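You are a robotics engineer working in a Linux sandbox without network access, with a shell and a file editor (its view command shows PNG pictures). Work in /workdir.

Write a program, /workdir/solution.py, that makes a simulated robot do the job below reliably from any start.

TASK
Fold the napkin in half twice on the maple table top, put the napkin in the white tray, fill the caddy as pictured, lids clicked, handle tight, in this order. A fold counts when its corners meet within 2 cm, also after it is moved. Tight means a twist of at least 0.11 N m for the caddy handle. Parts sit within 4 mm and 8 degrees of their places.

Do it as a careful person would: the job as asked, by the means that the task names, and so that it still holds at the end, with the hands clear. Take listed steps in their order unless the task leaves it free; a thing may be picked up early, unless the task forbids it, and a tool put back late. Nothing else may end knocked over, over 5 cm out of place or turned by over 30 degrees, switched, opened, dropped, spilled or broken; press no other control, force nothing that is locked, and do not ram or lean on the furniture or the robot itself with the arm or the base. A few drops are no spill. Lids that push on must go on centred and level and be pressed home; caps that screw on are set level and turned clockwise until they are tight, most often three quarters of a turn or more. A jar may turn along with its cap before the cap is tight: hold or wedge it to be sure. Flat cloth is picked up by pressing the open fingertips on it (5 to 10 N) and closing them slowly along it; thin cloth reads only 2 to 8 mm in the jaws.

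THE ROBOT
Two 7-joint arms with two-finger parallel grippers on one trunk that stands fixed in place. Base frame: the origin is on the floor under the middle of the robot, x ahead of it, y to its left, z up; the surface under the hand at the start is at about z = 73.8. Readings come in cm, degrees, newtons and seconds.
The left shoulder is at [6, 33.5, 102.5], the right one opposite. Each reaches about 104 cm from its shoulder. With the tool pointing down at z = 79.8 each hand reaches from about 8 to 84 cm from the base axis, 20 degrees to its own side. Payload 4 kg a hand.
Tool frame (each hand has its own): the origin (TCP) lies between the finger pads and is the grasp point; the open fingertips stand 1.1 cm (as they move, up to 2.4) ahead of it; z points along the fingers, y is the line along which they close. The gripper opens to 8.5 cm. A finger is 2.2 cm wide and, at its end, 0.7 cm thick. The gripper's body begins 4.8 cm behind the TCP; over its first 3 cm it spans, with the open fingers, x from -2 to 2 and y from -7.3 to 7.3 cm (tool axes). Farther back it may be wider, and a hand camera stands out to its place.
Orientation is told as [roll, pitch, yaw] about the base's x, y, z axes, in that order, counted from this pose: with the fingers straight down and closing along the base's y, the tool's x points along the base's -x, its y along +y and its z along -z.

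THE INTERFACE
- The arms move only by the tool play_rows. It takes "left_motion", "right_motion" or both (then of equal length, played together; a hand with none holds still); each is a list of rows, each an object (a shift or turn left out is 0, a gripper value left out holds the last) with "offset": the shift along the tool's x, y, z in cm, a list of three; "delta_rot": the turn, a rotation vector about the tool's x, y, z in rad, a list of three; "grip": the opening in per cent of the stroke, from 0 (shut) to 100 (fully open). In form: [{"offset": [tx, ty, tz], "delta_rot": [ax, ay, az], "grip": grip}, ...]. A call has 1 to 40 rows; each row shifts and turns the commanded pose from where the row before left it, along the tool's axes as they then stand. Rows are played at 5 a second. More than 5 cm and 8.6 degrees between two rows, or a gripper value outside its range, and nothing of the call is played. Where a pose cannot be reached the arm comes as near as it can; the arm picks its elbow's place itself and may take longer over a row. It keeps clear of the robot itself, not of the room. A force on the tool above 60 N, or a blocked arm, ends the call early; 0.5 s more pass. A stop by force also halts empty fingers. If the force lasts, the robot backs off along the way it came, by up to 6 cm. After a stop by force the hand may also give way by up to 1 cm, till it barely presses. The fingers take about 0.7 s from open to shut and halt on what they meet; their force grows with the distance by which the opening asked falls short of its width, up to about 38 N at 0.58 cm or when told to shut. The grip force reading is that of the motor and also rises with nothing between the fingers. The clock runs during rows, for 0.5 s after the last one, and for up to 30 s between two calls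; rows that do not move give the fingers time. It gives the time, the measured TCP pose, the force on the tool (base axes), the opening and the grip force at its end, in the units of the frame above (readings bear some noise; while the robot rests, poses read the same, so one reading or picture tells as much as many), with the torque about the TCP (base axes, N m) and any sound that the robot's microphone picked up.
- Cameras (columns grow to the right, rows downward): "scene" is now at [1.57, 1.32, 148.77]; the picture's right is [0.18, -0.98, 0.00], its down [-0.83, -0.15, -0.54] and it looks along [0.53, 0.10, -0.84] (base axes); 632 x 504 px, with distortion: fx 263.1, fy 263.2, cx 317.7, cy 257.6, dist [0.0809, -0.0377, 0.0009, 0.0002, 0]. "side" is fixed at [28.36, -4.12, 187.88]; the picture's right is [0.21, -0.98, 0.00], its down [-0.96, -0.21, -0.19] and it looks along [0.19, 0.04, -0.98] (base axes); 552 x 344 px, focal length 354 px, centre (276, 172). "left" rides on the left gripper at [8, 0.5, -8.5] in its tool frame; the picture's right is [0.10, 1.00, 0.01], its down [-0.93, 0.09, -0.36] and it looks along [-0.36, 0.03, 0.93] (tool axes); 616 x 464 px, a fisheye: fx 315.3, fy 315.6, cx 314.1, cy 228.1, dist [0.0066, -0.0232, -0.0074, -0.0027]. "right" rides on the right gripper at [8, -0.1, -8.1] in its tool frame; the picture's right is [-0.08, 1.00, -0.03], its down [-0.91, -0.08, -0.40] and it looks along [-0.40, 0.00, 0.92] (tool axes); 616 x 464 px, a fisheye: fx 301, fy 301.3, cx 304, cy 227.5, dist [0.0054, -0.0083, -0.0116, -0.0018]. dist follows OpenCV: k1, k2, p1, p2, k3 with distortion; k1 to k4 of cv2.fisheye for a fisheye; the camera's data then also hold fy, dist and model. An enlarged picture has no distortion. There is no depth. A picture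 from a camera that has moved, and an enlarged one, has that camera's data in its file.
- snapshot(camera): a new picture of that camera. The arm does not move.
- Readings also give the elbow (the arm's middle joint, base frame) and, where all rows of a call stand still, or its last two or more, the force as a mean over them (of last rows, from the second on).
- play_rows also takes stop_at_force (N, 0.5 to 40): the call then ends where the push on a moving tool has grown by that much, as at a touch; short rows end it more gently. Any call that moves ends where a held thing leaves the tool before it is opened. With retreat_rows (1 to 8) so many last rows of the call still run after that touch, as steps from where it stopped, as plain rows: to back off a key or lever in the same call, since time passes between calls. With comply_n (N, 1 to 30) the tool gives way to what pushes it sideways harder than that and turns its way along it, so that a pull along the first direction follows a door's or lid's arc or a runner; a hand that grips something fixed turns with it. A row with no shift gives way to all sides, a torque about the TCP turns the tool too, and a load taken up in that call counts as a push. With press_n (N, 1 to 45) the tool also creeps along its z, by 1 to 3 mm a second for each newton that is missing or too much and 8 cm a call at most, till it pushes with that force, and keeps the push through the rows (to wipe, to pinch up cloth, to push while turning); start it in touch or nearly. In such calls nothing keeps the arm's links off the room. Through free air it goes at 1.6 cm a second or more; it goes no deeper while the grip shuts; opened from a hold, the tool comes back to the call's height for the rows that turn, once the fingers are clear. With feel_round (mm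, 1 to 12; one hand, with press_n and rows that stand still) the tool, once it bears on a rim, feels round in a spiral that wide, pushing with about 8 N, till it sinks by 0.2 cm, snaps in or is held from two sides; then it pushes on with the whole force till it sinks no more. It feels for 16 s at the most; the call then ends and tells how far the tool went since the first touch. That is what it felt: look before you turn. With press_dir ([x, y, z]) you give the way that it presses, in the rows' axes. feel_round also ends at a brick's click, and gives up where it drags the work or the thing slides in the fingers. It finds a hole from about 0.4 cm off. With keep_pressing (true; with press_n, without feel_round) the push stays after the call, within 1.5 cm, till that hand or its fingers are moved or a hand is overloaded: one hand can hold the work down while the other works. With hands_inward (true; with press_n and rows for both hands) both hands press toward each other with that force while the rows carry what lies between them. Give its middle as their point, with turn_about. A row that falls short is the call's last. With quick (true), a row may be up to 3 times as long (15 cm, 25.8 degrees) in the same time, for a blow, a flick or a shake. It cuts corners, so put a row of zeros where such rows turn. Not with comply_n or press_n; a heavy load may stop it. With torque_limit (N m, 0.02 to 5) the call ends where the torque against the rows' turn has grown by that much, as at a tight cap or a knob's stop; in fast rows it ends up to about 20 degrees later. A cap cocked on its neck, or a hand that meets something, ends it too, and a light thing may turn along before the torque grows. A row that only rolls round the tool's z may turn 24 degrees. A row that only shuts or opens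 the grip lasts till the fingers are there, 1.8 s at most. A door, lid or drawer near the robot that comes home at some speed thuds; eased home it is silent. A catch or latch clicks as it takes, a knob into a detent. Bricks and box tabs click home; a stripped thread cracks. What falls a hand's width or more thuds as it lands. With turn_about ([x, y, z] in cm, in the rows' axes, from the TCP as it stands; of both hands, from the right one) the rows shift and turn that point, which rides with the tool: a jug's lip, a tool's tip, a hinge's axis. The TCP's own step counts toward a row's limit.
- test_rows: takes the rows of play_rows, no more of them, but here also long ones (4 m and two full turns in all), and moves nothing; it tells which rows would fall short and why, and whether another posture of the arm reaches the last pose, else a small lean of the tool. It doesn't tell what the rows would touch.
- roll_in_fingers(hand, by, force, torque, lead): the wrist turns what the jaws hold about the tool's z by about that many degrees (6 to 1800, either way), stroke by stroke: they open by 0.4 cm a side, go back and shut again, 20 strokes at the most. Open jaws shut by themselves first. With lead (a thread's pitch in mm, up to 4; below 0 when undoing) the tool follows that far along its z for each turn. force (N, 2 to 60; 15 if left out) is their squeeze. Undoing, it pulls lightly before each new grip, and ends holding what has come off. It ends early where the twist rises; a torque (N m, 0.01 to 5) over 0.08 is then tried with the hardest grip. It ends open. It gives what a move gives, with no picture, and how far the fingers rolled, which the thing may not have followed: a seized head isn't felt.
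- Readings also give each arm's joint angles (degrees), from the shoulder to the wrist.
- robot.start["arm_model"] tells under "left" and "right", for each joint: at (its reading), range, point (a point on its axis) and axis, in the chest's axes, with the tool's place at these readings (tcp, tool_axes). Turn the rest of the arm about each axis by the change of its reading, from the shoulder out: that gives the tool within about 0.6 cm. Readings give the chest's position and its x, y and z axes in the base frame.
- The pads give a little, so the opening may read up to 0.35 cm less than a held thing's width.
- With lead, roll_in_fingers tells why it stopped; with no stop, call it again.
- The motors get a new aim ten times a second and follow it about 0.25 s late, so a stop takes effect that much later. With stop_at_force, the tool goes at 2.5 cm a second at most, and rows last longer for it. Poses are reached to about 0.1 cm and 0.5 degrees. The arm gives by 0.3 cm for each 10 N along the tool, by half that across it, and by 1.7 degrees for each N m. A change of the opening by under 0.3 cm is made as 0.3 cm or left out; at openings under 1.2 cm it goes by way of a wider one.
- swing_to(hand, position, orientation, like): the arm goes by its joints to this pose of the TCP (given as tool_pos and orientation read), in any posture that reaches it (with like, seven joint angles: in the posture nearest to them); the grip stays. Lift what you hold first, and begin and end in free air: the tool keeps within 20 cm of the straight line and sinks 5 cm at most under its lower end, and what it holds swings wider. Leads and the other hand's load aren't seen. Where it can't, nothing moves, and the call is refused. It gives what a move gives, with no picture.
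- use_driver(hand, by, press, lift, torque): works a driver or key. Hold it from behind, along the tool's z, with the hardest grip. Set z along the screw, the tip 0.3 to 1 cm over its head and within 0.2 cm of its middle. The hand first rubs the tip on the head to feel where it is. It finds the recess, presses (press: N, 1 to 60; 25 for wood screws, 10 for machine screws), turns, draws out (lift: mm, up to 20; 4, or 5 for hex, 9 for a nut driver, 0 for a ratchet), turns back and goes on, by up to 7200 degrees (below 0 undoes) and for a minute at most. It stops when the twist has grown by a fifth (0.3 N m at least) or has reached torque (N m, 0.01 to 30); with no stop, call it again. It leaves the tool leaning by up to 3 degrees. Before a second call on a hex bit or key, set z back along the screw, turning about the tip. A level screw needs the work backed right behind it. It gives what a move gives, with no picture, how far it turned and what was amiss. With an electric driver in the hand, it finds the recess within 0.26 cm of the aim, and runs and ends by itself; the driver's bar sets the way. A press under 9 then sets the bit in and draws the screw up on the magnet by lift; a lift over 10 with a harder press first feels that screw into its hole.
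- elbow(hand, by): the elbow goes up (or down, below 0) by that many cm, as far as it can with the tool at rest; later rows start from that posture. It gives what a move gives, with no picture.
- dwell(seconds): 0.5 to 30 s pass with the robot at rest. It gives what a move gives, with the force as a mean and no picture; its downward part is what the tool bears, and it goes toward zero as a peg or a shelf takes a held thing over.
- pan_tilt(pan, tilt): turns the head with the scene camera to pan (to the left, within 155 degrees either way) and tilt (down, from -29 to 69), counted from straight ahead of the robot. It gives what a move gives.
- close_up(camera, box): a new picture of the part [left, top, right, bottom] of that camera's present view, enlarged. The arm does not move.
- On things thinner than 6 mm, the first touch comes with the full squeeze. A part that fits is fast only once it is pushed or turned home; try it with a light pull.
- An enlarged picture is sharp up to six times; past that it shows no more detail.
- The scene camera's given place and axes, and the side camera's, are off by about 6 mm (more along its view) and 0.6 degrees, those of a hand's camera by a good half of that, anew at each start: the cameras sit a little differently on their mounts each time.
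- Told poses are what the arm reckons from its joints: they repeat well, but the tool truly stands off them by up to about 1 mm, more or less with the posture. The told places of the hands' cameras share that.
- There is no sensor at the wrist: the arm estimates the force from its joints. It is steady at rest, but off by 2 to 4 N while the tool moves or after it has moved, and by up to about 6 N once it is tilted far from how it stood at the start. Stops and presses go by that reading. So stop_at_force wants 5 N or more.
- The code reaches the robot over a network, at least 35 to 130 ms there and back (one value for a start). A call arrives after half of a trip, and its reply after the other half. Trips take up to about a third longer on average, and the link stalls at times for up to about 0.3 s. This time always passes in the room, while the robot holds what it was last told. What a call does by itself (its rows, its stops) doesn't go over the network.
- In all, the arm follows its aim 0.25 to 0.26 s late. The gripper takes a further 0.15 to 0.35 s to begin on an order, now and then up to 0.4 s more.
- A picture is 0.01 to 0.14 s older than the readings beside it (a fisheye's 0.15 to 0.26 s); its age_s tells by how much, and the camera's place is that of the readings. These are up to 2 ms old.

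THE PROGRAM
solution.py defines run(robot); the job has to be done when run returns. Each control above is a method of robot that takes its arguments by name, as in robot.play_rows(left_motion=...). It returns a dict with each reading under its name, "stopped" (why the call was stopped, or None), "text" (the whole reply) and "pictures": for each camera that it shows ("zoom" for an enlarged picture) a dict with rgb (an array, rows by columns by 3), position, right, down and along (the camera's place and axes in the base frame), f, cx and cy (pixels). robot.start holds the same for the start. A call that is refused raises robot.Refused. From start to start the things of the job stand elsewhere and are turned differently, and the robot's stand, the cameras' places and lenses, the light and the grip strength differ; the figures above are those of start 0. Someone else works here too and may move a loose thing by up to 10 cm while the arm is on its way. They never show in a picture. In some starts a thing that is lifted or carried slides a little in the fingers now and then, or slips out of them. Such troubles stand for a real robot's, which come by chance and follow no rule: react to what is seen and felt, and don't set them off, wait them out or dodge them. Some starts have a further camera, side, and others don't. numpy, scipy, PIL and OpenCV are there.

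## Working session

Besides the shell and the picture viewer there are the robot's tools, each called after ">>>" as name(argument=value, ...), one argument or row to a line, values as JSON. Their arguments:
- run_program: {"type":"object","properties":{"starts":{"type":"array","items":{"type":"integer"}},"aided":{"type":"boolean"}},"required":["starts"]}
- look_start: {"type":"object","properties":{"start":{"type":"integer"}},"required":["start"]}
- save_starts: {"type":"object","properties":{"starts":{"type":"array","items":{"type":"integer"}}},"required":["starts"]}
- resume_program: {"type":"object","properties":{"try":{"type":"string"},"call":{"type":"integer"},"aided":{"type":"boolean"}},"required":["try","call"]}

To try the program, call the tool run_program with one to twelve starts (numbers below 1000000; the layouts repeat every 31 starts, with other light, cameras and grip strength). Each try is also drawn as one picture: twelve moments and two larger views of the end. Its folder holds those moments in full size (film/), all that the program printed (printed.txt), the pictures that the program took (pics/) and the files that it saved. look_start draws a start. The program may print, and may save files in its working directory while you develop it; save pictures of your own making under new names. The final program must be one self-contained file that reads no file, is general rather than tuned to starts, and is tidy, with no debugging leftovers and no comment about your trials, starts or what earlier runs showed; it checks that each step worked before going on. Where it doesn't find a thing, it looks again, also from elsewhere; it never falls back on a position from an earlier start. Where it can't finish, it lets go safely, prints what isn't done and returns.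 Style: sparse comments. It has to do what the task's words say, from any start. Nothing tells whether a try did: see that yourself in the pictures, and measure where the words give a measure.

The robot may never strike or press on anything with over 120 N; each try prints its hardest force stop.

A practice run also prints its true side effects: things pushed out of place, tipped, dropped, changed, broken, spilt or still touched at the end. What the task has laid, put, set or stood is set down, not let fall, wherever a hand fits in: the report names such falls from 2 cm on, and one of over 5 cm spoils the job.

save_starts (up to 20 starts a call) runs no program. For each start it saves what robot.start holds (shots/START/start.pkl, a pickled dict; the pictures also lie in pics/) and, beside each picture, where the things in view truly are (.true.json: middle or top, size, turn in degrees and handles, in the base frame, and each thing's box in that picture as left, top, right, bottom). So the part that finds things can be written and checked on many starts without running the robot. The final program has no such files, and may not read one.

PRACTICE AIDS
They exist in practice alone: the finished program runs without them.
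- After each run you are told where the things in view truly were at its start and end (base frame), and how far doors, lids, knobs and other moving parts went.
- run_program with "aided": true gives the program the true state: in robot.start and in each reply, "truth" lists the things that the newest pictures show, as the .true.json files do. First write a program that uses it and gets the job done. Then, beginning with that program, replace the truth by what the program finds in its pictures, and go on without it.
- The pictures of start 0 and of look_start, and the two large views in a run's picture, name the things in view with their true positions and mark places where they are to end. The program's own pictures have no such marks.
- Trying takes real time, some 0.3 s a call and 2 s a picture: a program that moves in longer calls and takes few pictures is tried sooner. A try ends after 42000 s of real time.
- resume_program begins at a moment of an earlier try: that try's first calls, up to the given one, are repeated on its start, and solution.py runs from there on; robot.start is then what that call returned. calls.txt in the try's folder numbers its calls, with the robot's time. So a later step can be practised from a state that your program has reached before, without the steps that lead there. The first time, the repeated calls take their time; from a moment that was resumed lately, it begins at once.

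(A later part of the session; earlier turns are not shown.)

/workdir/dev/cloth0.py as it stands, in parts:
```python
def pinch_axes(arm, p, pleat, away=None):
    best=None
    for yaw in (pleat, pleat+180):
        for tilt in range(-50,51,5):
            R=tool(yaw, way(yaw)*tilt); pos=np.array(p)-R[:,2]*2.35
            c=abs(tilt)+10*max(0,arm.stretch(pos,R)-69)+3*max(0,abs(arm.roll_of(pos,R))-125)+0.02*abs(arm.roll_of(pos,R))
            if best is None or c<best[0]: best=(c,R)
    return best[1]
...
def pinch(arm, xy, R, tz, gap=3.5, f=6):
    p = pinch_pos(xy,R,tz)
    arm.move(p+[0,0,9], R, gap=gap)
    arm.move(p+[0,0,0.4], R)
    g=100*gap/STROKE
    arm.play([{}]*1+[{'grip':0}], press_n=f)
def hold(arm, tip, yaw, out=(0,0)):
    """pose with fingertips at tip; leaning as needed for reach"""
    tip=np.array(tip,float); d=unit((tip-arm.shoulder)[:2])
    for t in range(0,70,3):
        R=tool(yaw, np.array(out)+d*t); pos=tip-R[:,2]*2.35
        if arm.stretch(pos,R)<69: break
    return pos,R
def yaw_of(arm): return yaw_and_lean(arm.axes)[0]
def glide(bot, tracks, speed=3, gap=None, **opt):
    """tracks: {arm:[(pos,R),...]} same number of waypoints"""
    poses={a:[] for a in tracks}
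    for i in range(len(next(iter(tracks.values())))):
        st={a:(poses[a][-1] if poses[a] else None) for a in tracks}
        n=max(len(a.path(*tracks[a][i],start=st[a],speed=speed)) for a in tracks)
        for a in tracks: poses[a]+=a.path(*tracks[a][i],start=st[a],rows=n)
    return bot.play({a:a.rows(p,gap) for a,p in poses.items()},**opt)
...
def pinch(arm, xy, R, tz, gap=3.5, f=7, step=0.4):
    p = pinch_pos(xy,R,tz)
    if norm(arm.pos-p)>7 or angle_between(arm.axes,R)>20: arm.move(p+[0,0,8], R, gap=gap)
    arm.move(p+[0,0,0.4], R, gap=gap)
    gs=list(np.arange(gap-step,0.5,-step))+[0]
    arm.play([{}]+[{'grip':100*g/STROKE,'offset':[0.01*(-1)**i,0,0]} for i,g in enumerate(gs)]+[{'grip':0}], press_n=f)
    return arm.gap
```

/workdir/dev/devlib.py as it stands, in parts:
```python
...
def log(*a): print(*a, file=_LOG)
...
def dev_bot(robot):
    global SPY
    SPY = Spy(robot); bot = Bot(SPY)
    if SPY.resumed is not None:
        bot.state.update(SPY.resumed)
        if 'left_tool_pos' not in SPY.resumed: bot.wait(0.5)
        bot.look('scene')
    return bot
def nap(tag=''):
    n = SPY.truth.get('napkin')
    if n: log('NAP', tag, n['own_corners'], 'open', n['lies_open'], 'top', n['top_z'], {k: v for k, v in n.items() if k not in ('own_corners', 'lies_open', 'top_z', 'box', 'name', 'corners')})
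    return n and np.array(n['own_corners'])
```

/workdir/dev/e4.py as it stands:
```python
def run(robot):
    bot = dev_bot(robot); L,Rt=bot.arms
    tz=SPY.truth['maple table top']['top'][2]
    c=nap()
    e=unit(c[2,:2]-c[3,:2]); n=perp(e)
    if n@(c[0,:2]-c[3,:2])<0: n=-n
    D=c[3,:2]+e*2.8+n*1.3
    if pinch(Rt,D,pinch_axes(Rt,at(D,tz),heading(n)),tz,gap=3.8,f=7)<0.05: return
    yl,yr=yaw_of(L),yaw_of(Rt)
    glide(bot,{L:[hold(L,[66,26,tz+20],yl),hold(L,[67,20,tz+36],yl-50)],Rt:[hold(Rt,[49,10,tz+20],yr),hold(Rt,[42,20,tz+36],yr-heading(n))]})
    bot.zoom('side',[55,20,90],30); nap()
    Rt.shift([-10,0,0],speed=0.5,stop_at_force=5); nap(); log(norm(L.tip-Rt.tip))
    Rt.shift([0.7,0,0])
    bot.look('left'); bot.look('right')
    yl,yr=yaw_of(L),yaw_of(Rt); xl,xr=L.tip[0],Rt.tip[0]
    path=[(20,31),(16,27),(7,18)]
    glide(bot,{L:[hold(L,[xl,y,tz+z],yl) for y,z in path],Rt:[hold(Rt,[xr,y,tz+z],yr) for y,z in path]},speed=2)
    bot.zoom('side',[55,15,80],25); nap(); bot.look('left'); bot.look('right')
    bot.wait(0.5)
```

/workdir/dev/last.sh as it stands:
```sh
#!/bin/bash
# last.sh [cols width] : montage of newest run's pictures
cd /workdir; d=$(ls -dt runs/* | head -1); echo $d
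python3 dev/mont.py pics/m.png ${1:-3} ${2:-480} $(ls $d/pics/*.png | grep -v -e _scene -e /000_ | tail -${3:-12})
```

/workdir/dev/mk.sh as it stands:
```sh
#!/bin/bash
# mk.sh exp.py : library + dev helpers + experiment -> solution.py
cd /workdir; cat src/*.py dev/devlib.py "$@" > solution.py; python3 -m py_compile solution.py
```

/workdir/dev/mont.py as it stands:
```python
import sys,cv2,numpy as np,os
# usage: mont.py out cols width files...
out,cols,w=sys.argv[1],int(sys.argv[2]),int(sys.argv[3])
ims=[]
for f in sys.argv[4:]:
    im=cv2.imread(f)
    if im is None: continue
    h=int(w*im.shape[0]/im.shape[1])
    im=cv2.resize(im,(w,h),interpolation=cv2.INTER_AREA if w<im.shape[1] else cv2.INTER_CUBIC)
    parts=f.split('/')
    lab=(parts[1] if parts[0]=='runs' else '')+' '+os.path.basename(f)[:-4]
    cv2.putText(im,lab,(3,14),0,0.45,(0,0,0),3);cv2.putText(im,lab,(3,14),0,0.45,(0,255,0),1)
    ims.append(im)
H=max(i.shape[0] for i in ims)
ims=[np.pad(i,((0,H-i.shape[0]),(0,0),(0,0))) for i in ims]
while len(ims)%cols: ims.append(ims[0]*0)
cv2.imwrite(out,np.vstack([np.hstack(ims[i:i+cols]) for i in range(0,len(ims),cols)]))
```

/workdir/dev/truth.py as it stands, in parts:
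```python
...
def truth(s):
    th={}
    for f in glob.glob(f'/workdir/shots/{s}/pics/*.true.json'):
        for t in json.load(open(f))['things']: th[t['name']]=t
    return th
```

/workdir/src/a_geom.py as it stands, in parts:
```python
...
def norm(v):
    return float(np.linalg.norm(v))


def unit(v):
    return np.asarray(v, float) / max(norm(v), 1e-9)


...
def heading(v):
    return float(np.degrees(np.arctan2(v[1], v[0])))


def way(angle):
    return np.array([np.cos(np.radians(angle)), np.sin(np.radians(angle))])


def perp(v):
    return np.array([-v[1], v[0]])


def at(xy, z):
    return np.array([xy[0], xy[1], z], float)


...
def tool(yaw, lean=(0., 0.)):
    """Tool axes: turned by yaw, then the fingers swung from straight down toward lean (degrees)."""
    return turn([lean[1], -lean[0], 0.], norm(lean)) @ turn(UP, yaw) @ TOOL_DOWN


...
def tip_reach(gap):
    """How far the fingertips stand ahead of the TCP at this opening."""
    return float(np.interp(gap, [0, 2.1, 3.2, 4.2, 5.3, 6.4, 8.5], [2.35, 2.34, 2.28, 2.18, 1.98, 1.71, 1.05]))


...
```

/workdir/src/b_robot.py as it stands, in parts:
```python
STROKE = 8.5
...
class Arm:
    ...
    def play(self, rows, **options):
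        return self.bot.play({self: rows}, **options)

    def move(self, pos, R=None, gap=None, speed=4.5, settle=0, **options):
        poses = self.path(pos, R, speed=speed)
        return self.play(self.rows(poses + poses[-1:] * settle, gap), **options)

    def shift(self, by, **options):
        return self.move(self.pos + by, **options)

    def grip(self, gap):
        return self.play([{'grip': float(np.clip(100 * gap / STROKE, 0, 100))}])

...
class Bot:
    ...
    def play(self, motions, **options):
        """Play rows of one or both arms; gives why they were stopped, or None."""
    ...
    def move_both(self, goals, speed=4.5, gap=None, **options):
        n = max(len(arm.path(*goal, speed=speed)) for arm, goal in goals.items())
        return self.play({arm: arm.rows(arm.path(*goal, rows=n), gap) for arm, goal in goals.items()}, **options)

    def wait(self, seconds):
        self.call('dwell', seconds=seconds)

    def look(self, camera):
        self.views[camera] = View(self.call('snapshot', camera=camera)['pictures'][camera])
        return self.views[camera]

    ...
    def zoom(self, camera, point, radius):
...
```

>>> resume_program(
  try="007_start0",
  call=25,
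  aided=true,
)

```text
start 0: the program ran to its end; ended at 60 s after 15 calls; force stops 0; side effects: ws napkin is still touched; picture: runs/011_start0/film.png
truly, at the start (base frame, cm): napkin middle [58.8, 9.7, 75.5], its own corners [[51.7, 19.1, 73.9], [52.2, 12.8, 74.0], [70.7, -1.1, 73.8], [52.4, 11.7, 75.3]], 29% lying open; maple table top top [65.0, 47.8, 73.8], turned -85.0 degrees; tray top [54.9, 37.4, 74.2], turned -43.0 degrees; sprinkle caddy middle [66.1, -14.7, 75.6], turned 87.0 degrees; pink sprinkle shaker middle [48.4, -32.0, 76.8], turned -78.0 degrees; blue sprinkle shaker middle [49.6, 0.3, 76.8], turned 144.0 degrees; yellow sprinkle shaker middle [64.6, -24.9, 76.8], turned 72.0 degrees; purple sprinkle shaker middle [41.8, -23.1, 76.8], turned -140.0 degrees; pink shaker lid middle [55.4, -6.7, 74.5], turned -41.0 degrees; blue shaker lid middle [52.1, -25.4, 74.5], turned -132.0 degrees; yellow shaker lid middle [50.4, -17.3, 74.5], turned -33.0 degrees; purple shaker lid middle [74.0, -31.8, 74.5], turned -22.0 degrees; caddy handle middle [42.2, -31.2, 75.2], turned -63.0 degrees; white tray middle [54.9, 37.4, 74.8], turned -43.0 degrees
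truly, at the end (base frame, cm): napkin middle [48.3, 7.6, 85.4], its own corners [[65.3, 7.8, 91.6], [42.1, 8.4, 86.8], [31.7, 10.3, 73.0], [37.9, 8.1, 90.6]], 17% lying open; maple table top top [65.0, 47.8, 73.8], turned -85.0 degrees; tray top [54.9, 37.4, 74.2], turned -43.0 degrees; sprinkle caddy middle [66.1, -14.7, 75.6], turned 87.0 degrees; pink sprinkle shaker middle [48.4, -32.0, 76.8], turned -78.0 degrees; blue sprinkle shaker middle [49.6, 0.3, 76.8], turned 144.0 degrees; yellow sprinkle shaker middle [64.6, -24.9, 76.8], turned 72.0 degrees; purple sprinkle shaker middle [41.8, -23.1, 76.8], turned -140.0 degrees; pink shaker lid middle [55.4, -6.7, 74.5], turned -41.0 degrees; blue shaker lid middle [52.1, -25.4, 74.5], turned -132.0 degrees; yellow shaker lid middle [50.4, -17.3, 74.5], turned -33.0 degrees; purple shaker lid middle [74.0, -31.8, 74.5], turned -22.0 degrees; caddy handle middle [42.2, -31.2, 75.2], turned -63.0 degrees; caddy leaflet middle [88.1, -0.4, 87.0], turned -77.0 degrees; white tray middle [54.9, 37.4, 74.8], turned -43.0 degrees
```

```bash
cd /workdir; dev/last.sh 3 440 6; cut -c1-210 $(ls -dt runs/* | head -1)/log.txt | grep -v -e close_up -e snapshot | tail -10; tail -1 $(ls -dt runs/* | head -1)/calls.txt
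```

```text
runs/011_start0
  #4 play_rows {'press_n': 7} r12.3 t44.1 R [54.13, 8.17, 76.26] [-0.1, 0.2, -126.3] F[-1.4, -0.1, 7.0] g0.2 j[31, 62, -22, 61, 22, 60, 1] 
  #5 play_rows  r17.0 t48.5 L [66.57, 20.17, 112.15] [6.5, 10.0, -159.3] F[0.4, 0.2, 1.5] g0.12 j[16, 36, 11, 44, -7, 89, -29] R [41.6, 19.52, 111.4] [-12.2, 8.0, 179.2] F[-0.9, 1.1, -2.2] g0.2 j[50, 36, -13, 4
NAP  [[65.5, 20.7, 109.4], [43.9, 22.7, 105.9], [34.2, 20.8, 87.9], [40.8, 21.3, 108.0]] open 0.19 top 110.9 {'centre': [50.4, 19.9, 102.4]}
  #7 play_rows {'stop_at_force': 5} r12.2 t52.8 R [38.14, 19.51, 111.42] [-12.2, 8.2, 179.0] F[1.5, 2.5, -1.0] g0.2 j[36, 42, -61, 50, 43, 89, -79] stopped in row 9 (right hand): the force on the tool changed b
NAP  [[65.3, 20.7, 109.5], [41.9, 21.0, 104.8], [32.8, 20.0, 87.3], [37.4, 21.3, 108.0]] open 0.13 top 111.0 {'centre': [48.2, 20.1, 103.2]}
28.39669349494624
  #8 play_rows  r3.2 t53.6 R [38.7, 19.54, 111.37] [-12.2, 8.0, 179.0] F[0.1, 2.8, -0.9] g0.2 j[36, 43, -60, 49, 43, 90, -78] 
  #11 play_rows  r13.7 t58.1 L [66.75, 7.02, 94.22] [2.3, 2.4, -159.9] F[-1.6, 1.9, -0.5] g0.12 j[17, 53, -19, 44, 16, 81, -50] R [39.06, 7.04, 94.16] [-0.1, 0.1, -179.9] F[-0.8, 2.6, -0.4] g0.2 j[20, 47, -60, 
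NAP  [[65.3, 7.7, 91.7], [42.1, 8.5, 86.9], [31.7, 10.3, 73.0], [37.9, 8.1, 90.6]] open 0.16 top 93.4 {'centre': [48.3, 7.6, 85.4]}
  #15 dwell {'seconds': 0.5} r4.0 t59.6  
40 59.6 s dwell
```

View /workdir/pics/m.png

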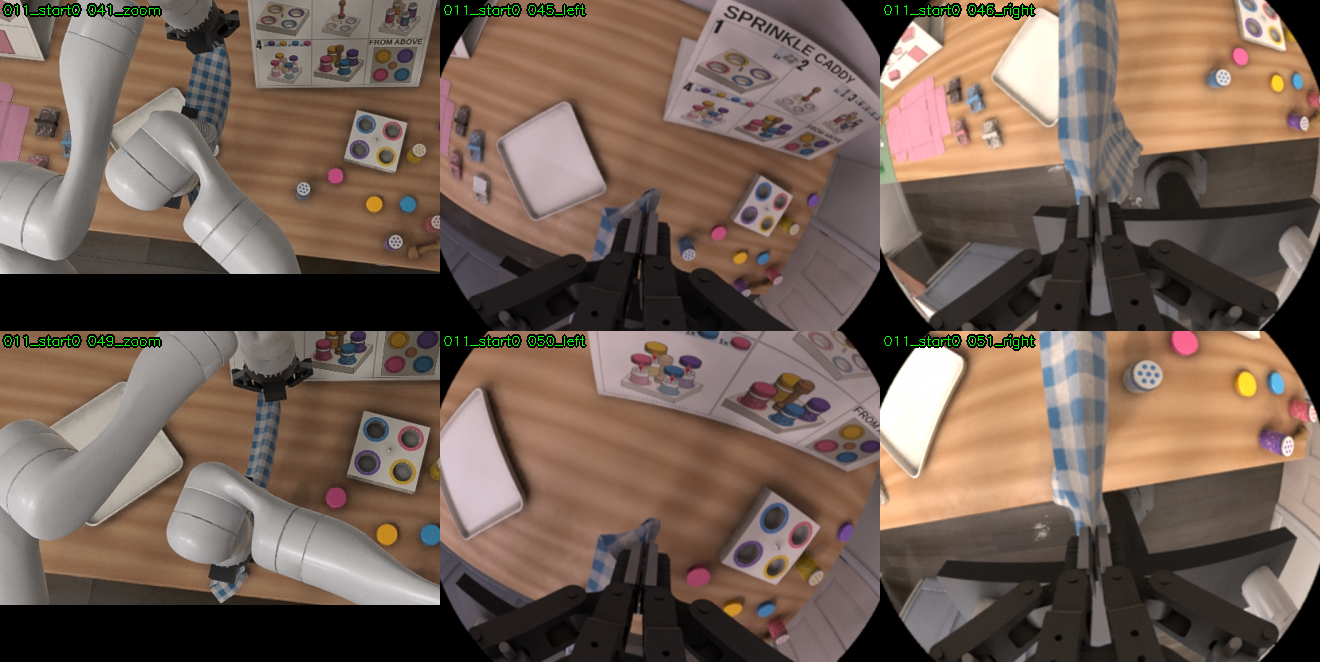

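```bash
cd /workdir
sed -i 's/e\*2.8+n\*1.3/e*2.6+n*0.2/' dev/e4.py; dev/mk.sh dev/cloth0.py dev/e4.py
```

```text
(no output)
```

>>> resume_program(
  try="007_start0",
  call=25,
  aided=true,
)

```text
start 0: the program ran to its end; ended at 63 s after 15 calls; force stops 0; side effects: ws napkin is still touched; picture: runs/012_start0/film.png
truly, at the start (base frame, cm): napkin middle [58.8, 9.7, 75.5], its own corners [[51.7, 19.1, 73.9], [52.2, 12.8, 74.0], [70.7, -1.1, 73.8], [52.4, 11.7, 75.3]], 29% lying open; maple table top top [65.0, 47.8, 73.8], turned -85.0 degrees; tray top [54.9, 37.4, 74.2], turned -43.0 degrees; sprinkle caddy middle [66.1, -14.7, 75.6], turned 87.0 degrees; pink sprinkle shaker middle [48.4, -32.0, 76.8], turned -78.0 degrees; blue sprinkle shaker middle [49.6, 0.3, 76.8], turned 144.0 degrees; yellow sprinkle shaker middle [64.6, -24.9, 76.8], turned 72.0 degrees; purple sprinkle shaker middle [41.8, -23.1, 76.8], turned -140.0 degrees; pink shaker lid middle [55.4, -6.7, 74.5], turned -41.0 degrees; blue shaker lid middle [52.1, -25.4, 74.5], turned -132.0 degrees; yellow shaker lid middle [50.4, -17.3, 74.5], turned -33.0 degrees; purple shaker lid middle [74.0, -31.8, 74.5], turned -22.0 degrees; caddy handle middle [42.2, -31.2, 75.2], turned -63.0 degrees; white tray middle [54.9, 37.4, 74.8], turned -43.0 degrees
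truly, at the end (base frame, cm): napkin middle [52.6, 9.6, 80.9], its own corners [[65.2, 7.7, 91.6], [66.8, 20.3, 73.8], [35.1, 17.3, 73.8], [37.5, 7.8, 90.4]], 41% lying open; maple table top top [65.0, 47.8, 73.8], turned -85.0 degrees; tray top [54.9, 37.4, 74.2], turned -43.0 degrees; sprinkle caddy middle [66.1, -14.7, 75.6], turned 87.0 degrees; pink sprinkle shaker middle [48.4, -32.0, 76.8], turned -78.0 degrees; blue sprinkle shaker middle [49.6, 0.3, 76.8], turned 144.0 degrees; yellow sprinkle shaker middle [64.6, -24.9, 76.8], turned 72.0 degrees; purple sprinkle shaker middle [41.8, -23.1, 76.8], turned -140.0 degrees; pink shaker lid middle [55.4, -6.7, 74.5], turned -41.0 degrees; blue shaker lid middle [52.1, -25.4, 74.5], turned -132.0 degrees; yellow shaker lid middle [50.4, -17.3, 74.5], turned -33.0 degrees; purple shaker lid middle [74.0, -31.8, 74.5], turned -22.0 degrees; caddy handle middle [42.2, -31.2, 75.2], turned -63.0 degrees; caddy leaflet middle [88.1, -0.4, 87.0], turned -77.0 degrees; white tray middle [54.9, 37.4, 74.8], turned -43.0 degrees
```

```bash
cd /workdir; dev/last.sh 3 440 6; cut -c1-160 $(ls -dt runs/* | head -1)/log.txt | grep -v -e close_up -e snapshot | tail -10; tail -1 $(ls -dt runs/* | head -1)/calls.txt
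```

```text
runs/012_start0
  #4 play_rows {'press_n': 7} r21.7 t48.1 R [53.3, 7.36, 76.25] [0.1, 0.5, -126.3] F[0.4, 0.2, 7.3] g0.17 j[31, 60, -22, 65, 22, 58, 0] 
  #5 play_rows  r11.2 t51.8 L [66.5, 20.17, 112.14] [6.4, 10.0, -159.4] F[0.4, 0.8, 0.2] g0.12 j[16, 36, 11, 44, -7, 89, -28] R [41.58, 19.45, 111.64] [-12.2, 8
NAP  [[65.4, 20.7, 109.1], [70.3, 21.6, 81.8], [38.5, 21.4, 82.0], [41.9, 21.1, 108.3]] open 0.17 top 110.7 {'centre': [55.4, 20.0, 96.4]}
  #7 play_rows {'stop_at_force': 5} r9.9 t56.2 R [36.72, 19.43, 111.61] [-12.3, 8.1, 179.1] F[3.2, 1.8, -1.0] g0.17 j[40, 37, -46, 52, 31, 85, -76] stopped in r
NAP  [[65.2, 20.7, 109.4], [67.0, 21.5, 81.4], [36.0, 19.4, 81.7], [37.0, 21.1, 108.3]] open 0.1 top 110.7 {'centre': [52.5, 19.9, 97.1]}
29.696032308483925
  #8 play_rows  r2.0 t57.0 R [37.27, 19.54, 111.57] [-12.3, 7.9, 179.2] F[0.5, 1.4, 0.0] g0.17 j[40, 38, -46, 51, 31, 86, -75] 
  #11 play_rows  r10.5 t61.5 L [66.79, 7.05, 94.18] [2.0, 2.4, -159.7] F[-0.7, 0.4, -1.3] g0.12 j[18, 53, -17, 44, 14, 82, -50] R [37.65, 6.92, 94.1] [-0.2, 0.2
NAP  [[65.2, 7.7, 91.6], [66.8, 20.3, 73.8], [35.1, 17.3, 73.8], [37.5, 7.8, 90.4]] open 0.41 top 93.0 {'centre': [52.6, 9.6, 80.8]}
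  #15 dwell {'seconds': 0.5} r2.7 t63.0  
40 63.0 s dwell
```

View /workdir/pics/m.png

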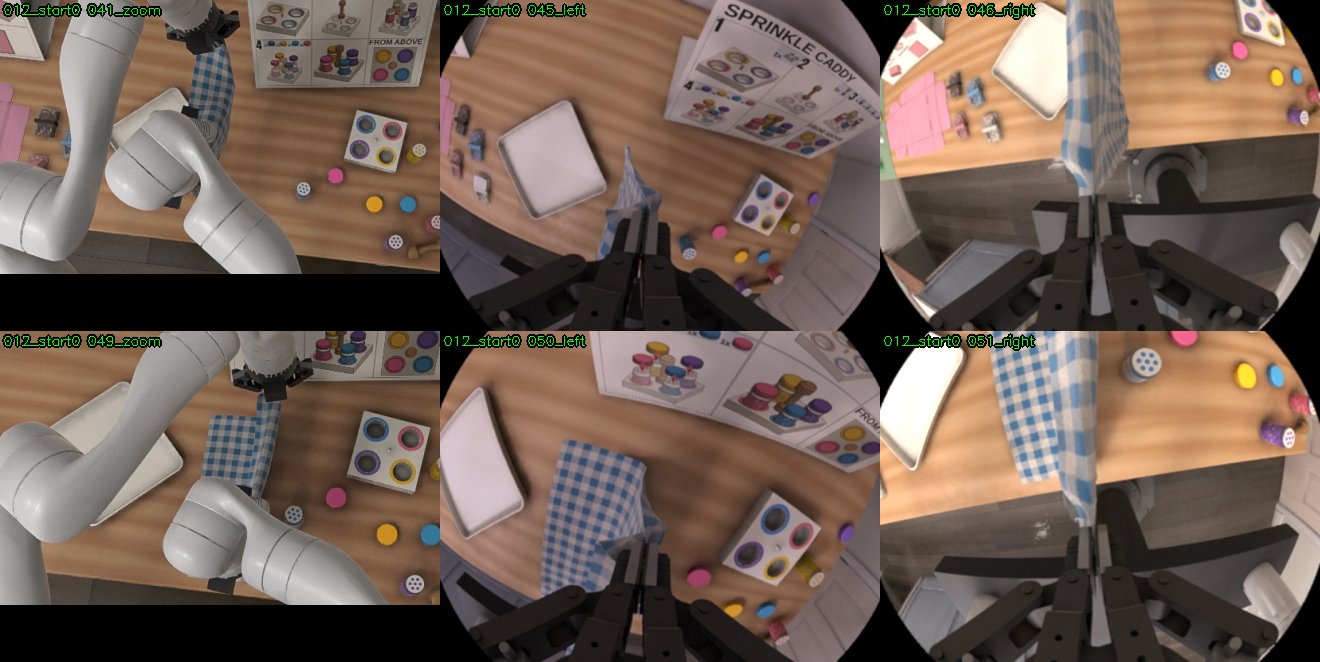

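```bash
cd /workdir
cat > dev/e6.py <<'E'
def run(robot):
    bot = dev_bot(robot); L,Rt=bot.arms
    tz=SPY.truth['maple table top']['top'][2]
    c=nap()
    e=unit(c[1,:2]-c[2,:2]); u=-perp(e)
    yl,yr=yaw_of(L),yaw_of(Rt)
    bR=c[2,:2]+0.4*e; bL=bR+29.2*e
    path=[(14.5,13.5),(11,9),(7,4.5),(4.5,1.0)]
    glide(bot,{L:[hold(L,at(bL+u*(s-0.9*(z<5)),tz+z+0.9*(z>5)),yl+5) for s,z in path],Rt:[hold(Rt,at(bR+u*s,tz+z),yr+5) for s,z in path]},speed=1.5)
    nap(); bot.look('left'); bot.look('right')
    bot.move_both({a:(a.pos-at(u,0)*1.5,a.axes) for a in bot.arms},gap=5,speed=0.4)
    nap()
    bot.move_both({a:(a.pos+[0,0,12],a.axes) for a in bot.arms})
    nap(); bot.look('left'); bot.look('right')
    bot.move_both({L:([50,45,100],tool(-160)),Rt:([40,-25,100],tool(180))})
    bot.zoom('scene',[52,12,75],17); nap()
    bot.wait(0.5)
E
dev/mk.sh dev/cloth0.py dev/e6.py
```

```text
(no output)
```

>>> resume_program(
  try="012_start0",
  call=40,
  aided=true,
)

```text
start 0: the program ran to its end; ended at 76 s after 11 calls; force stops 0; side effects: none; picture: runs/013_start0/film.png
truly, at the start (base frame, cm): napkin middle [58.8, 9.7, 75.5], its own corners [[51.7, 19.1, 73.9], [52.2, 12.8, 74.0], [70.7, -1.1, 73.8], [52.4, 11.7, 75.3]], 29% lying open; maple table top top [65.0, 47.8, 73.8], turned -85.0 degrees; tray top [54.9, 37.4, 74.2], turned -43.0 degrees; sprinkle caddy middle [66.1, -14.7, 75.6], turned 87.0 degrees; pink sprinkle shaker middle [48.4, -32.0, 76.8], turned -78.0 degrees; blue sprinkle shaker middle [49.6, 0.3, 76.8], turned 144.0 degrees; yellow sprinkle shaker middle [64.6, -24.9, 76.8], turned 72.0 degrees; purple sprinkle shaker middle [41.8, -23.1, 76.8], turned -140.0 degrees; pink shaker lid middle [55.4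, -6.7, 74.5], turned -41.0 degrees; blue shaker lid middle [52.1, -25.4, 74.5], turned -132.0 degrees; yellow shaker lid middle [50.4, -17.3, 74.5], turned -33.0 degrees; purple shaker lid middle [74.0, -31.8, 74.5], turned -22.0 degrees; caddy handle middle [42.2, -31.2, 75.2], turned -63.0 degrees; white tray middle [54.9, 37.4, 74.8], turned -43.0 degrees
truly, at the end (base frame, cm): napkin middle [51.8, 11.5, 74.0], its own corners [[64.5, 19.6, 75.3], [66.5, 20.2, 73.8], [34.9, 17.9, 73.8], [35.7, 16.3, 73.9]], 50% lying open; maple table top top [65.0, 47.8, 73.8], turned -85.0 degrees; tray top [54.9, 37.4, 74.2], turned -43.0 degrees; sprinkle caddy middle [66.1, -14.7, 75.6], turned 87.0 degrees; pink sprinkle shaker middle [48.4, -32.0, 76.8], turned -78.0 degrees; blue sprinkle shaker middle [49.6, 0.3, 76.8], turned 144.0 degrees; yellow sprinkle shaker middle [64.6, -24.9, 76.8], turned 72.0 degrees; purple sprinkle shaker middle [41.8, -23.1, 76.8], turned -140.0 degrees; pink shaker lid middle [55.4, -6.7, 74.5], turned -41.0 degrees; blue shaker lid middle [52.1, -25.4, 74.5], turned -132.0 degrees; yellow shaker lid middle [50.4, -17.3, 74.5], turned -33.0 degrees; purple shaker lid middle [74.0, -31.8, 74.5], turned -22.0 degrees; caddy handle middle [42.2, -31.2, 75.2], turned -63.0 degrees; white tray middle [54.9, 37.4, 74.8], turned -43.0 degrees; white pack middle [39.8, 54.5, 74.8], turned -83.0 degrees; blue pack middle [50.0, 59.4, 74.8], turned -77.0 degrees
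```

```bash
cd /workdir; dev/last.sh 3 440 6; cut -c1-160 $(ls -dt runs/* | head -1)/log.txt | grep NAP | tail -10; tail -1 $(ls -dt runs/* | head -1)/calls.txt
```

```text
runs/013_start0
NAP  [[65.2, 7.7, 91.6], [66.8, 20.3, 73.8], [35.1, 17.3, 73.8], [37.5, 7.8, 90.4]] open 0.41 top 93.0 {'centre': [52.6, 9.6, 80.9]}
NAP  [[63.3, 17.1, 74.7], [66.5, 20.1, 73.8], [34.9, 17.9, 73.8], [35.7, 14.2, 73.9]] open 0.5 top 76.1 {'centre': [51.8, 11.3, 74.1]}
NAP  [[64.5, 19.6, 75.3], [66.5, 20.2, 73.8], [34.9, 17.9, 73.8], [35.7, 16.3, 73.9]] open 0.5 top 75.4 {'centre': [51.8, 11.5, 74.0]}
NAP  [[64.5, 19.6, 75.3], [66.5, 20.2, 73.8], [34.9, 17.9, 73.8], [35.7, 16.3, 73.9]] open 0.5 top 75.4 {'centre': [51.8, 11.5, 74.0]}
NAP  [[64.5, 19.6, 75.3], [66.5, 20.2, 73.8], [34.9, 17.9, 73.8], [35.7, 16.3, 73.9]] open 0.5 top 75.4 {'centre': [51.8, 11.5, 74.0]}
51 75.8 s dwell
```

View /workdir/pics/m.png

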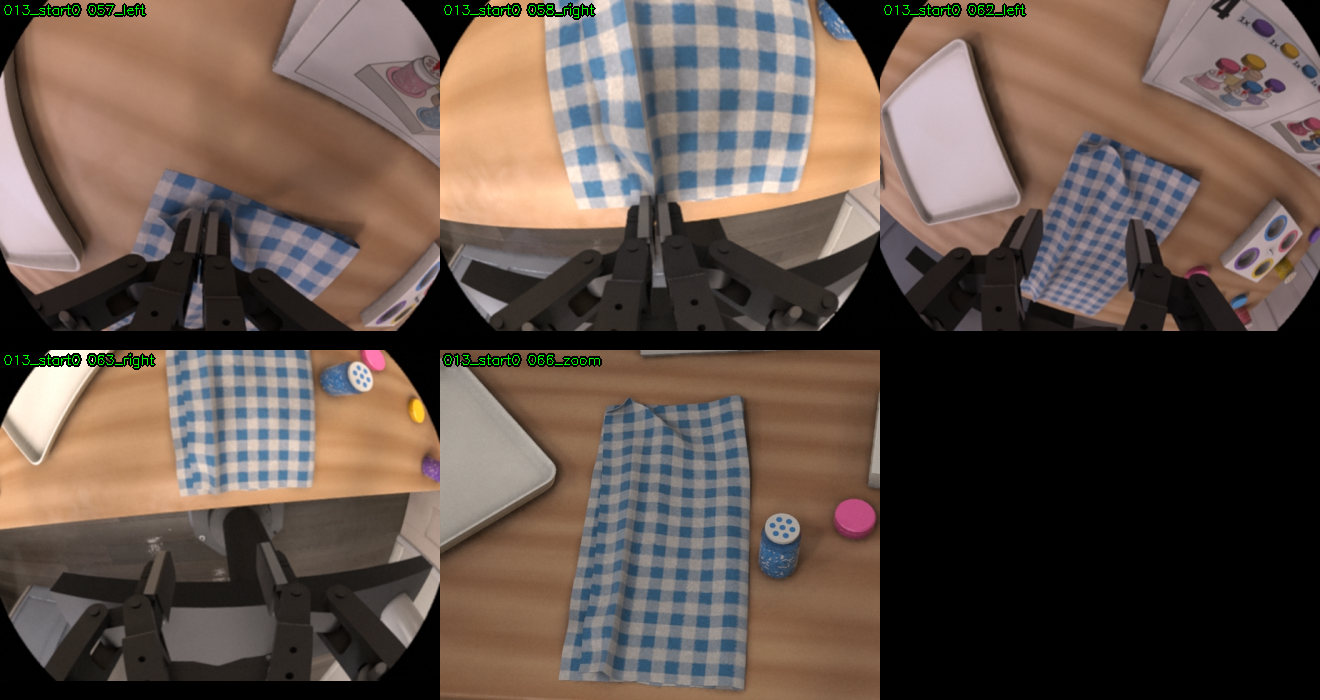

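```bash
cd /workdir
cat > dev/e7.py <<'E'
def spread(c): return round(max(norm(a-b) for a in c for b in c),2)
def run(robot):
    bot = dev_bot(robot); L,Rt=bot.arms
    tz=SPY.truth['maple table top']['top'][2]
    c=nap()
    e=unit(c[1,:2]-c[2,:2]); u=-perp(e)
    m=(c[1,:2]+c[2,:2])/2+u*8.2
    R=pinch_axes(Rt,at(m,tz),heading(u))
    pinch(Rt,m,R,tz,gap=4.5)
    bot.zoom('scene',[52,12,75],17); c=nap(); log('ends',(c[:,:2]-Rt.tip[:2])@e)
    y=yaw_of(Rt)
    Rt.move(*hold(Rt,at(m,tz+19),y),speed=2)
    bot.zoom('scene',[52,12,85],17); nap(); bot.look('left')
    s0=m-e*8
    path=[(0,15,0),(3,11.5,5),(8,7,15),(13,3,30),(15,1.5,35)]
    glide(bot,{Rt:[hold(Rt,at(s0+e*s,tz+z),y,-e*l) for s,z,l in path]},speed=1.5)
    bot.zoom('scene',[52,12,75],17); c=nap(); log(spread(c)); bot.look('left')
    Rt.grip(2.0)
    Rt.shift(at(e*4,2),speed=1.5)
    Rt.move([50,-20,100],tool(y))
    bot.zoom('scene',[52,12,75],14); c=nap(); log(spread(c))
    bot.wait(0.5)
E
dev/mk.sh dev/cloth0.py dev/e7.py
```

```text
(no output)
```

>>> resume_program(
  try="013_start0",
  call=51,
  aided=true,
)

```text
start 0: the program ran to its end; ended at 101 s after 16 calls; force stops 0; side effects: none; picture: runs/014_start0/film.png
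truly, at the start (base frame, cm): napkin middle [58.8, 9.7, 75.5], its own corners [[51.7, 19.1, 73.9], [52.2, 12.8, 74.0], [70.7, -1.1, 73.8], [52.4, 11.7, 75.3]], 29% lying open; maple table top top [65.0, 47.8, 73.8], turned -85.0 degrees; tray top [54.9, 37.4, 74.2], turned -43.0 degrees; sprinkle caddy middle [66.1, -14.7, 75.6], turned 87.0 degrees; pink sprinkle shaker middle [48.4, -32.0, 76.8], turned -78.0 degrees; blue sprinkle shaker middle [49.6, 0.3, 76.8], turned 144.0 degrees; yellow sprinkle shaker middle [64.6, -24.9, 76.8], turned 72.0 degrees; purple sprinkle shaker middle [41.8, -23.1, 76.8], turned -140.0 degrees; pink shaker lid middle [55.4, -6.7, 74.5], turned -41.0 degrees; blue shaker lid middle [52.1, -25.4, 74.5], turned -132.0 degrees; yellow shaker lid middle [50.4, -17.3, 74.5], turned -33.0 degrees; purple shaker lid middle [74.0, -31.8, 74.5], turned -22.0 degrees; caddy handle middle [42.2, -31.2, 75.2], turned -63.0 degrees; white tray middle [54.9, 37.4, 74.8], turned -43.0 degrees
truly, at the end (base frame, cm): napkin middle [51.7, 9.9, 75.4], its own corners [[53.6, 18.1, 73.8], [60.3, 9.4, 73.8], [42.5, 10.4, 73.8], [44.8, 18.3, 73.8]], 24% lying open; maple table top top [65.0, 47.8, 73.8], turned -85.0 degrees; tray top [54.9, 37.4, 74.2], turned -43.0 degrees; sprinkle caddy middle [66.1, -14.7, 75.6], turned 87.0 degrees; pink sprinkle shaker middle [48.4, -32.0, 76.8], turned -78.0 degrees; blue sprinkle shaker middle [49.6, 0.3, 76.8], turned 144.0 degrees; yellow sprinkle shaker middle [64.6, -24.9, 76.8], turned 72.0 degrees; purple sprinkle shaker middle [41.8, -23.1, 76.8], turned -140.0 degrees; pink shaker lid middle [55.4, -6.7, 74.5], turned -41.0 degrees; blue shaker lid middle [52.1, -25.4, 74.5], turned -132.0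 degrees; yellow shaker lid middle [50.4, -17.3, 74.5], turned -33.0 degrees; purple shaker lid middle [74.0, -31.8, 74.5], turned -22.0 degrees; caddy handle middle [42.2, -31.2, 75.2], turned -63.0 degrees; white tray middle [54.9, 37.4, 74.8], turned -43.0 degrees; white pack middle [39.8, 54.5, 74.8], turned -83.0 degrees; blue pack middle [50.0, 59.4, 74.8], turned -77.0 degrees
```

```bash
cd /workdir; dev/last.sh 3 440 6; cut -c1-160 $(ls -dt runs/* | head -1)/log.txt | grep -v '^  #' | tail -10; grep press_n $(ls -dt runs/* | head -1)/log.txt; tail -1 $(ls -dt runs/* | head -1)/calls.txt
```

```text
runs/014_start0
NAP  [[64.5, 19.6, 75.3], [66.5, 20.2, 73.8], [34.9, 17.9, 73.8], [35.7, 16.3, 73.9]] open 0.5 top 75.4 {'centre': [51.8, 11.5, 74.0]}
NAP  [[63.6, 19.9, 75.4], [66.3, 20.0, 73.8], [36.0, 17.6, 73.8], [38.0, 17.0, 73.9]] open 0.45 top 76.5 {'centre': [52.2, 11.6, 74.2]}
ends [ 13.    15.7  -14.69 -12.74]
NAP  [[52.3, 17.1, 76.4], [60.8, 11.3, 73.8], [42.7, 10.1, 73.8], [47.3, 16.1, 78.7]] open 0.17 top 93.6 {'centre': [51.5, 10.4, 82.0]}
NAP  [[53.6, 18.2, 73.9], [60.3, 9.4, 73.8], [42.6, 10.3, 73.8], [45.2, 18.2, 73.9]] open 0.23 top 80.0 {'centre': [52.0, 10.0, 75.6]}
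17.72
NAP  [[53.6, 18.1, 73.8], [60.3, 9.4, 73.8], [42.5, 10.4, 73.8], [44.8, 18.3, 73.8]] open 0.24 top 79.6 {'centre': [51.7, 9.9, 75.4]}
17.87
  #4 play_rows {'press_n': 7} r16.3 t85.0 R [51.2, 11.01, 76.26] [0.2, 0.2, -85.8] F[-2.0, 0.6, 6.9] g0.2 j[24, 71, -55, 61, 55, 71, 22] 
67 101.3 s dwell
```

View /workdir/pics/m.png

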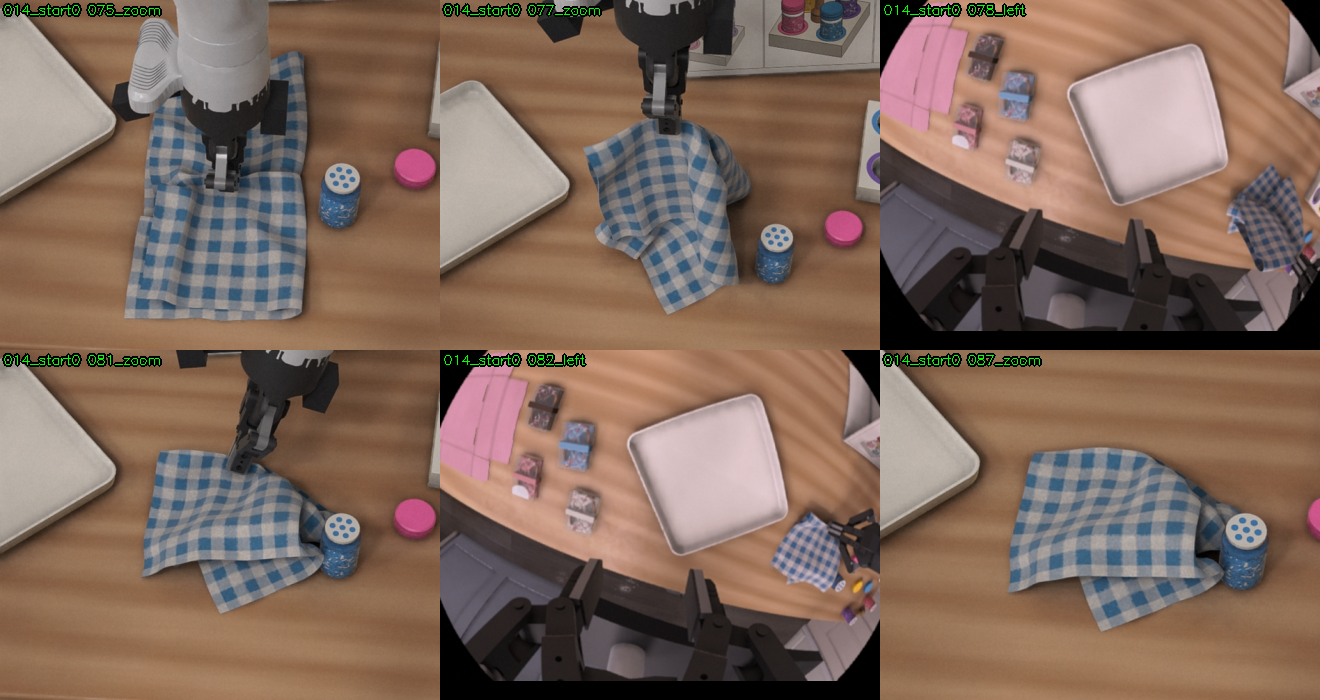

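```bash
cd /workdir
cat > dev/e8.py <<'E'
def run(robot):
    bot = dev_bot(robot); L,Rt=bot.arms
    tz=SPY.truth['maple table top']['top'][2]
    L.move([52,32,84],tool(-90,way(-90)*30))
    for (s,ins,gap,f,step) in [(9,3,4.5,20,0.4),(22,3,7.5,7,0.4),(15,3,7.5,20,0.4),(9,8,5,35,0.4),(20,8,8.4,10,0.8)]:
        bot.look('scene'); c=c0=nap()
        e=unit(c[1,:2]-c[2,:2]); u=-perp(e)
        m=c[2,:2]+e*s+u*ins
        R=pinch_axes(Rt,at(m,tz),heading(u))
        p=at(m,tz+tip_reach(gap))
        Rt.move(p+[0,0,5],R,gap=gap); Rt.move(p+[0,0,0.4])
        gs=list(np.arange(gap-step,0.5,-step))+[0]
        Rt.play([{}]+[{'grip':100*g/STROKE,'offset':[0.01*(-1)**i,0,0]} for i,g in enumerate(gs)]+[{'grip':0}], press_n=f)
        bot.look('scene'); c=nap(); g=Rt.gap
        Rt.shift([0,0,4],speed=2); bot.zoom('left',at(m,tz+2),9)
        Rt.shift([0,0,-3.5],speed=2); Rt.grip(gap); Rt.shift([0,0,6]); bot.zoom('left',at(m,tz+2),9); c2=nap()
        d=(c-c0)[:,:2]@e; d2=(c2-c0)[:,:2]@e
        log('TRIAL',(s,ins,gap,f,step),'gap',g,'top %.1f bottom %.1f'%(d[3]-d[0],d[2]-d[1]),'after top %.1f bottom %.1f'%(d2[3]-d2[0],d2[2]-d2[1]))
E
dev/mk.sh dev/cloth0.py dev/e8.py
```

```text
(no output)
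```

>>> resume_program(
  try="013_start0",
  call=51,
  aided=true,
)

```text
start 0: the program ran to its end; ended at 213 s after 57 calls; force stops 0; side effects: none; picture: runs/015_start0/film.png
truly, at the start (base frame, cm): napkin middle [58.8, 9.7, 75.5], its own corners [[51.7, 19.1, 73.9], [52.2, 12.8, 74.0], [70.7, -1.1, 73.8], [52.4, 11.7, 75.3]], 29% lying open; maple table top top [65.0, 47.8, 73.8], turned -85.0 degrees; tray top [54.9, 37.4, 74.2], turned -43.0 degrees; sprinkle caddy middle [66.1, -14.7, 75.6], turned 87.0 degrees; pink sprinkle shaker middle [48.4, -32.0, 76.8], turned -78.0 degrees; blue sprinkle shaker middle [49.6, 0.3, 76.8], turned 144.0 degrees; yellow sprinkle shaker middle [64.6, -24.9, 76.8], turned 72.0 degrees; purple sprinkle shaker middle [41.8, -23.1, 76.8], turned -140.0 degrees; pink shaker lid middle [55.4, -6.7, 74.5], turned -41.0 degrees; blue shaker lid middle [52.1, -25.4, 74.5], turned -132.0 degrees; yellow shaker lid middle [50.4, -17.3, 74.5], turned -33.0 degrees; purple shaker lid middle [74.0, -31.8, 74.5], turned -22.0 degrees; caddy handle middle [42.2, -31.2, 75.2], turned -63.0 degrees; white tray middle [54.9, 37.4, 74.8], turned -43.0 degrees
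truly, at the end (base frame, cm): napkin middle [51.1, 13.8, 74.4], its own corners [[59.7, 23.5, 75.0], [61.7, 21.9, 73.8], [37.8, 21.2, 73.8], [39.9, 20.0, 74.3]], 40% lying open; maple table top top [65.0, 47.8, 73.8], turned -85.0 degrees; tray top [54.9, 37.4, 74.2], turned -43.0 degrees; sprinkle caddy middle [66.1, -14.7, 75.6], turned 87.0 degrees; pink sprinkle shaker middle [48.4, -32.0, 76.8], turned -78.0 degrees; blue sprinkle shaker middle [49.6, 0.3, 76.8], turned 144.0 degrees; yellow sprinkle shaker middle [64.6, -24.9, 76.8], turned 72.0 degrees; purple sprinkle shaker middle [41.8, -23.1, 76.8], turned -140.0 degrees; pink shaker lid middle [55.4, -6.7, 74.5], turned -41.0 degrees; blue shaker lid middle [52.1, -25.4, 74.5], turned -132.0 degrees; yellow shaker lid middle [50.4, -17.3, 74.5], turned -33.0 degrees; purple shaker lid middle [74.0, -31.8, 74.5], turned -22.0 degrees; caddy handle middle [42.2, -31.2, 75.2], turned -63.0 degrees; white tray middle [54.9, 37.4, 74.8], turned -43.0 degrees; white pack middle [39.8, 54.5, 74.8], turned -83.0 degrees; blue pack middle [50.0, 59.4, 74.8], turned -77.0 degrees
```

```bash
cd /workdir; dev/last.sh 4 400 10; cut -c1-140 $(ls -dt runs/* | head -1)/log.txt | grep -e TRIAL -e press_n
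```

```text
runs/015_start0
  #6 play_rows {'press_n': 20} r37.3 t93.1 R [44.27, 15.93, 76.27] [0.2, 0.6, -85.8] F[-3.0, -0.1, 20.9] g0.32 j[30, 70, -55, 64, 55, 70, 12
TRIAL (9, 3, 4.5, 20, 0.4) gap 0.32 top 3.7 bottom 3.4 after top 1.9 bottom 1.2
  #17 play_rows {'press_n': 7} r5.3 t103.9 R [56.92, 17.84, 75.76] [0.2, 9.8, -85.7] F[0.4, 0.5, -0.5] g6.67 j[27, 78, -57, 41, 52, 71, 34] 
TRIAL (22, 3, 7.5, 7, 0.4) gap 6.67 top -0.0 bottom -0.2 after top -0.0 bottom -0.2
  #28 play_rows {'press_n': 20} r4.7 t112.5 R [49.91, 17.56, 75.62] [0.2, 0.7, -85.4] F[-1.4, -0.4, 0.1] g6.73 j[33, 74, -53, 49, 53, 74, 23
TRIAL (15, 3, 7.5, 20, 0.4) gap 6.73 top 0.2 bottom 0.3 after top 0.2 bottom 0.3
  #39 play_rows {'press_n': 35} r272.6 t180.5 R [45.03, 12.66, 72.26] [0.1, 0.6, -85.5] F[0.0, 0.1, 30.9] g8.79 j[28, 70, -49, 71, 54, 62, 1
TRIAL (9, 8, 5, 35, 0.4) gap 8.79 top 3.5 bottom 3.2 after top 4.7 bottom 3.1
  #50 play_rows {'press_n': 10} r39.6 t206.7 R [57.42, 13.8, 76.26] [0.4, 0.5, -87.0] F[-0.3, 2.5, 9.5] g0.32 j[30, 76, -50, 38, 49, 78, 34]
TRIAL (20, 8, 8.4, 10, 0.8) gap 0.32 top 0.2 bottom 3.0 after top 2.1 bottom 3.4
```

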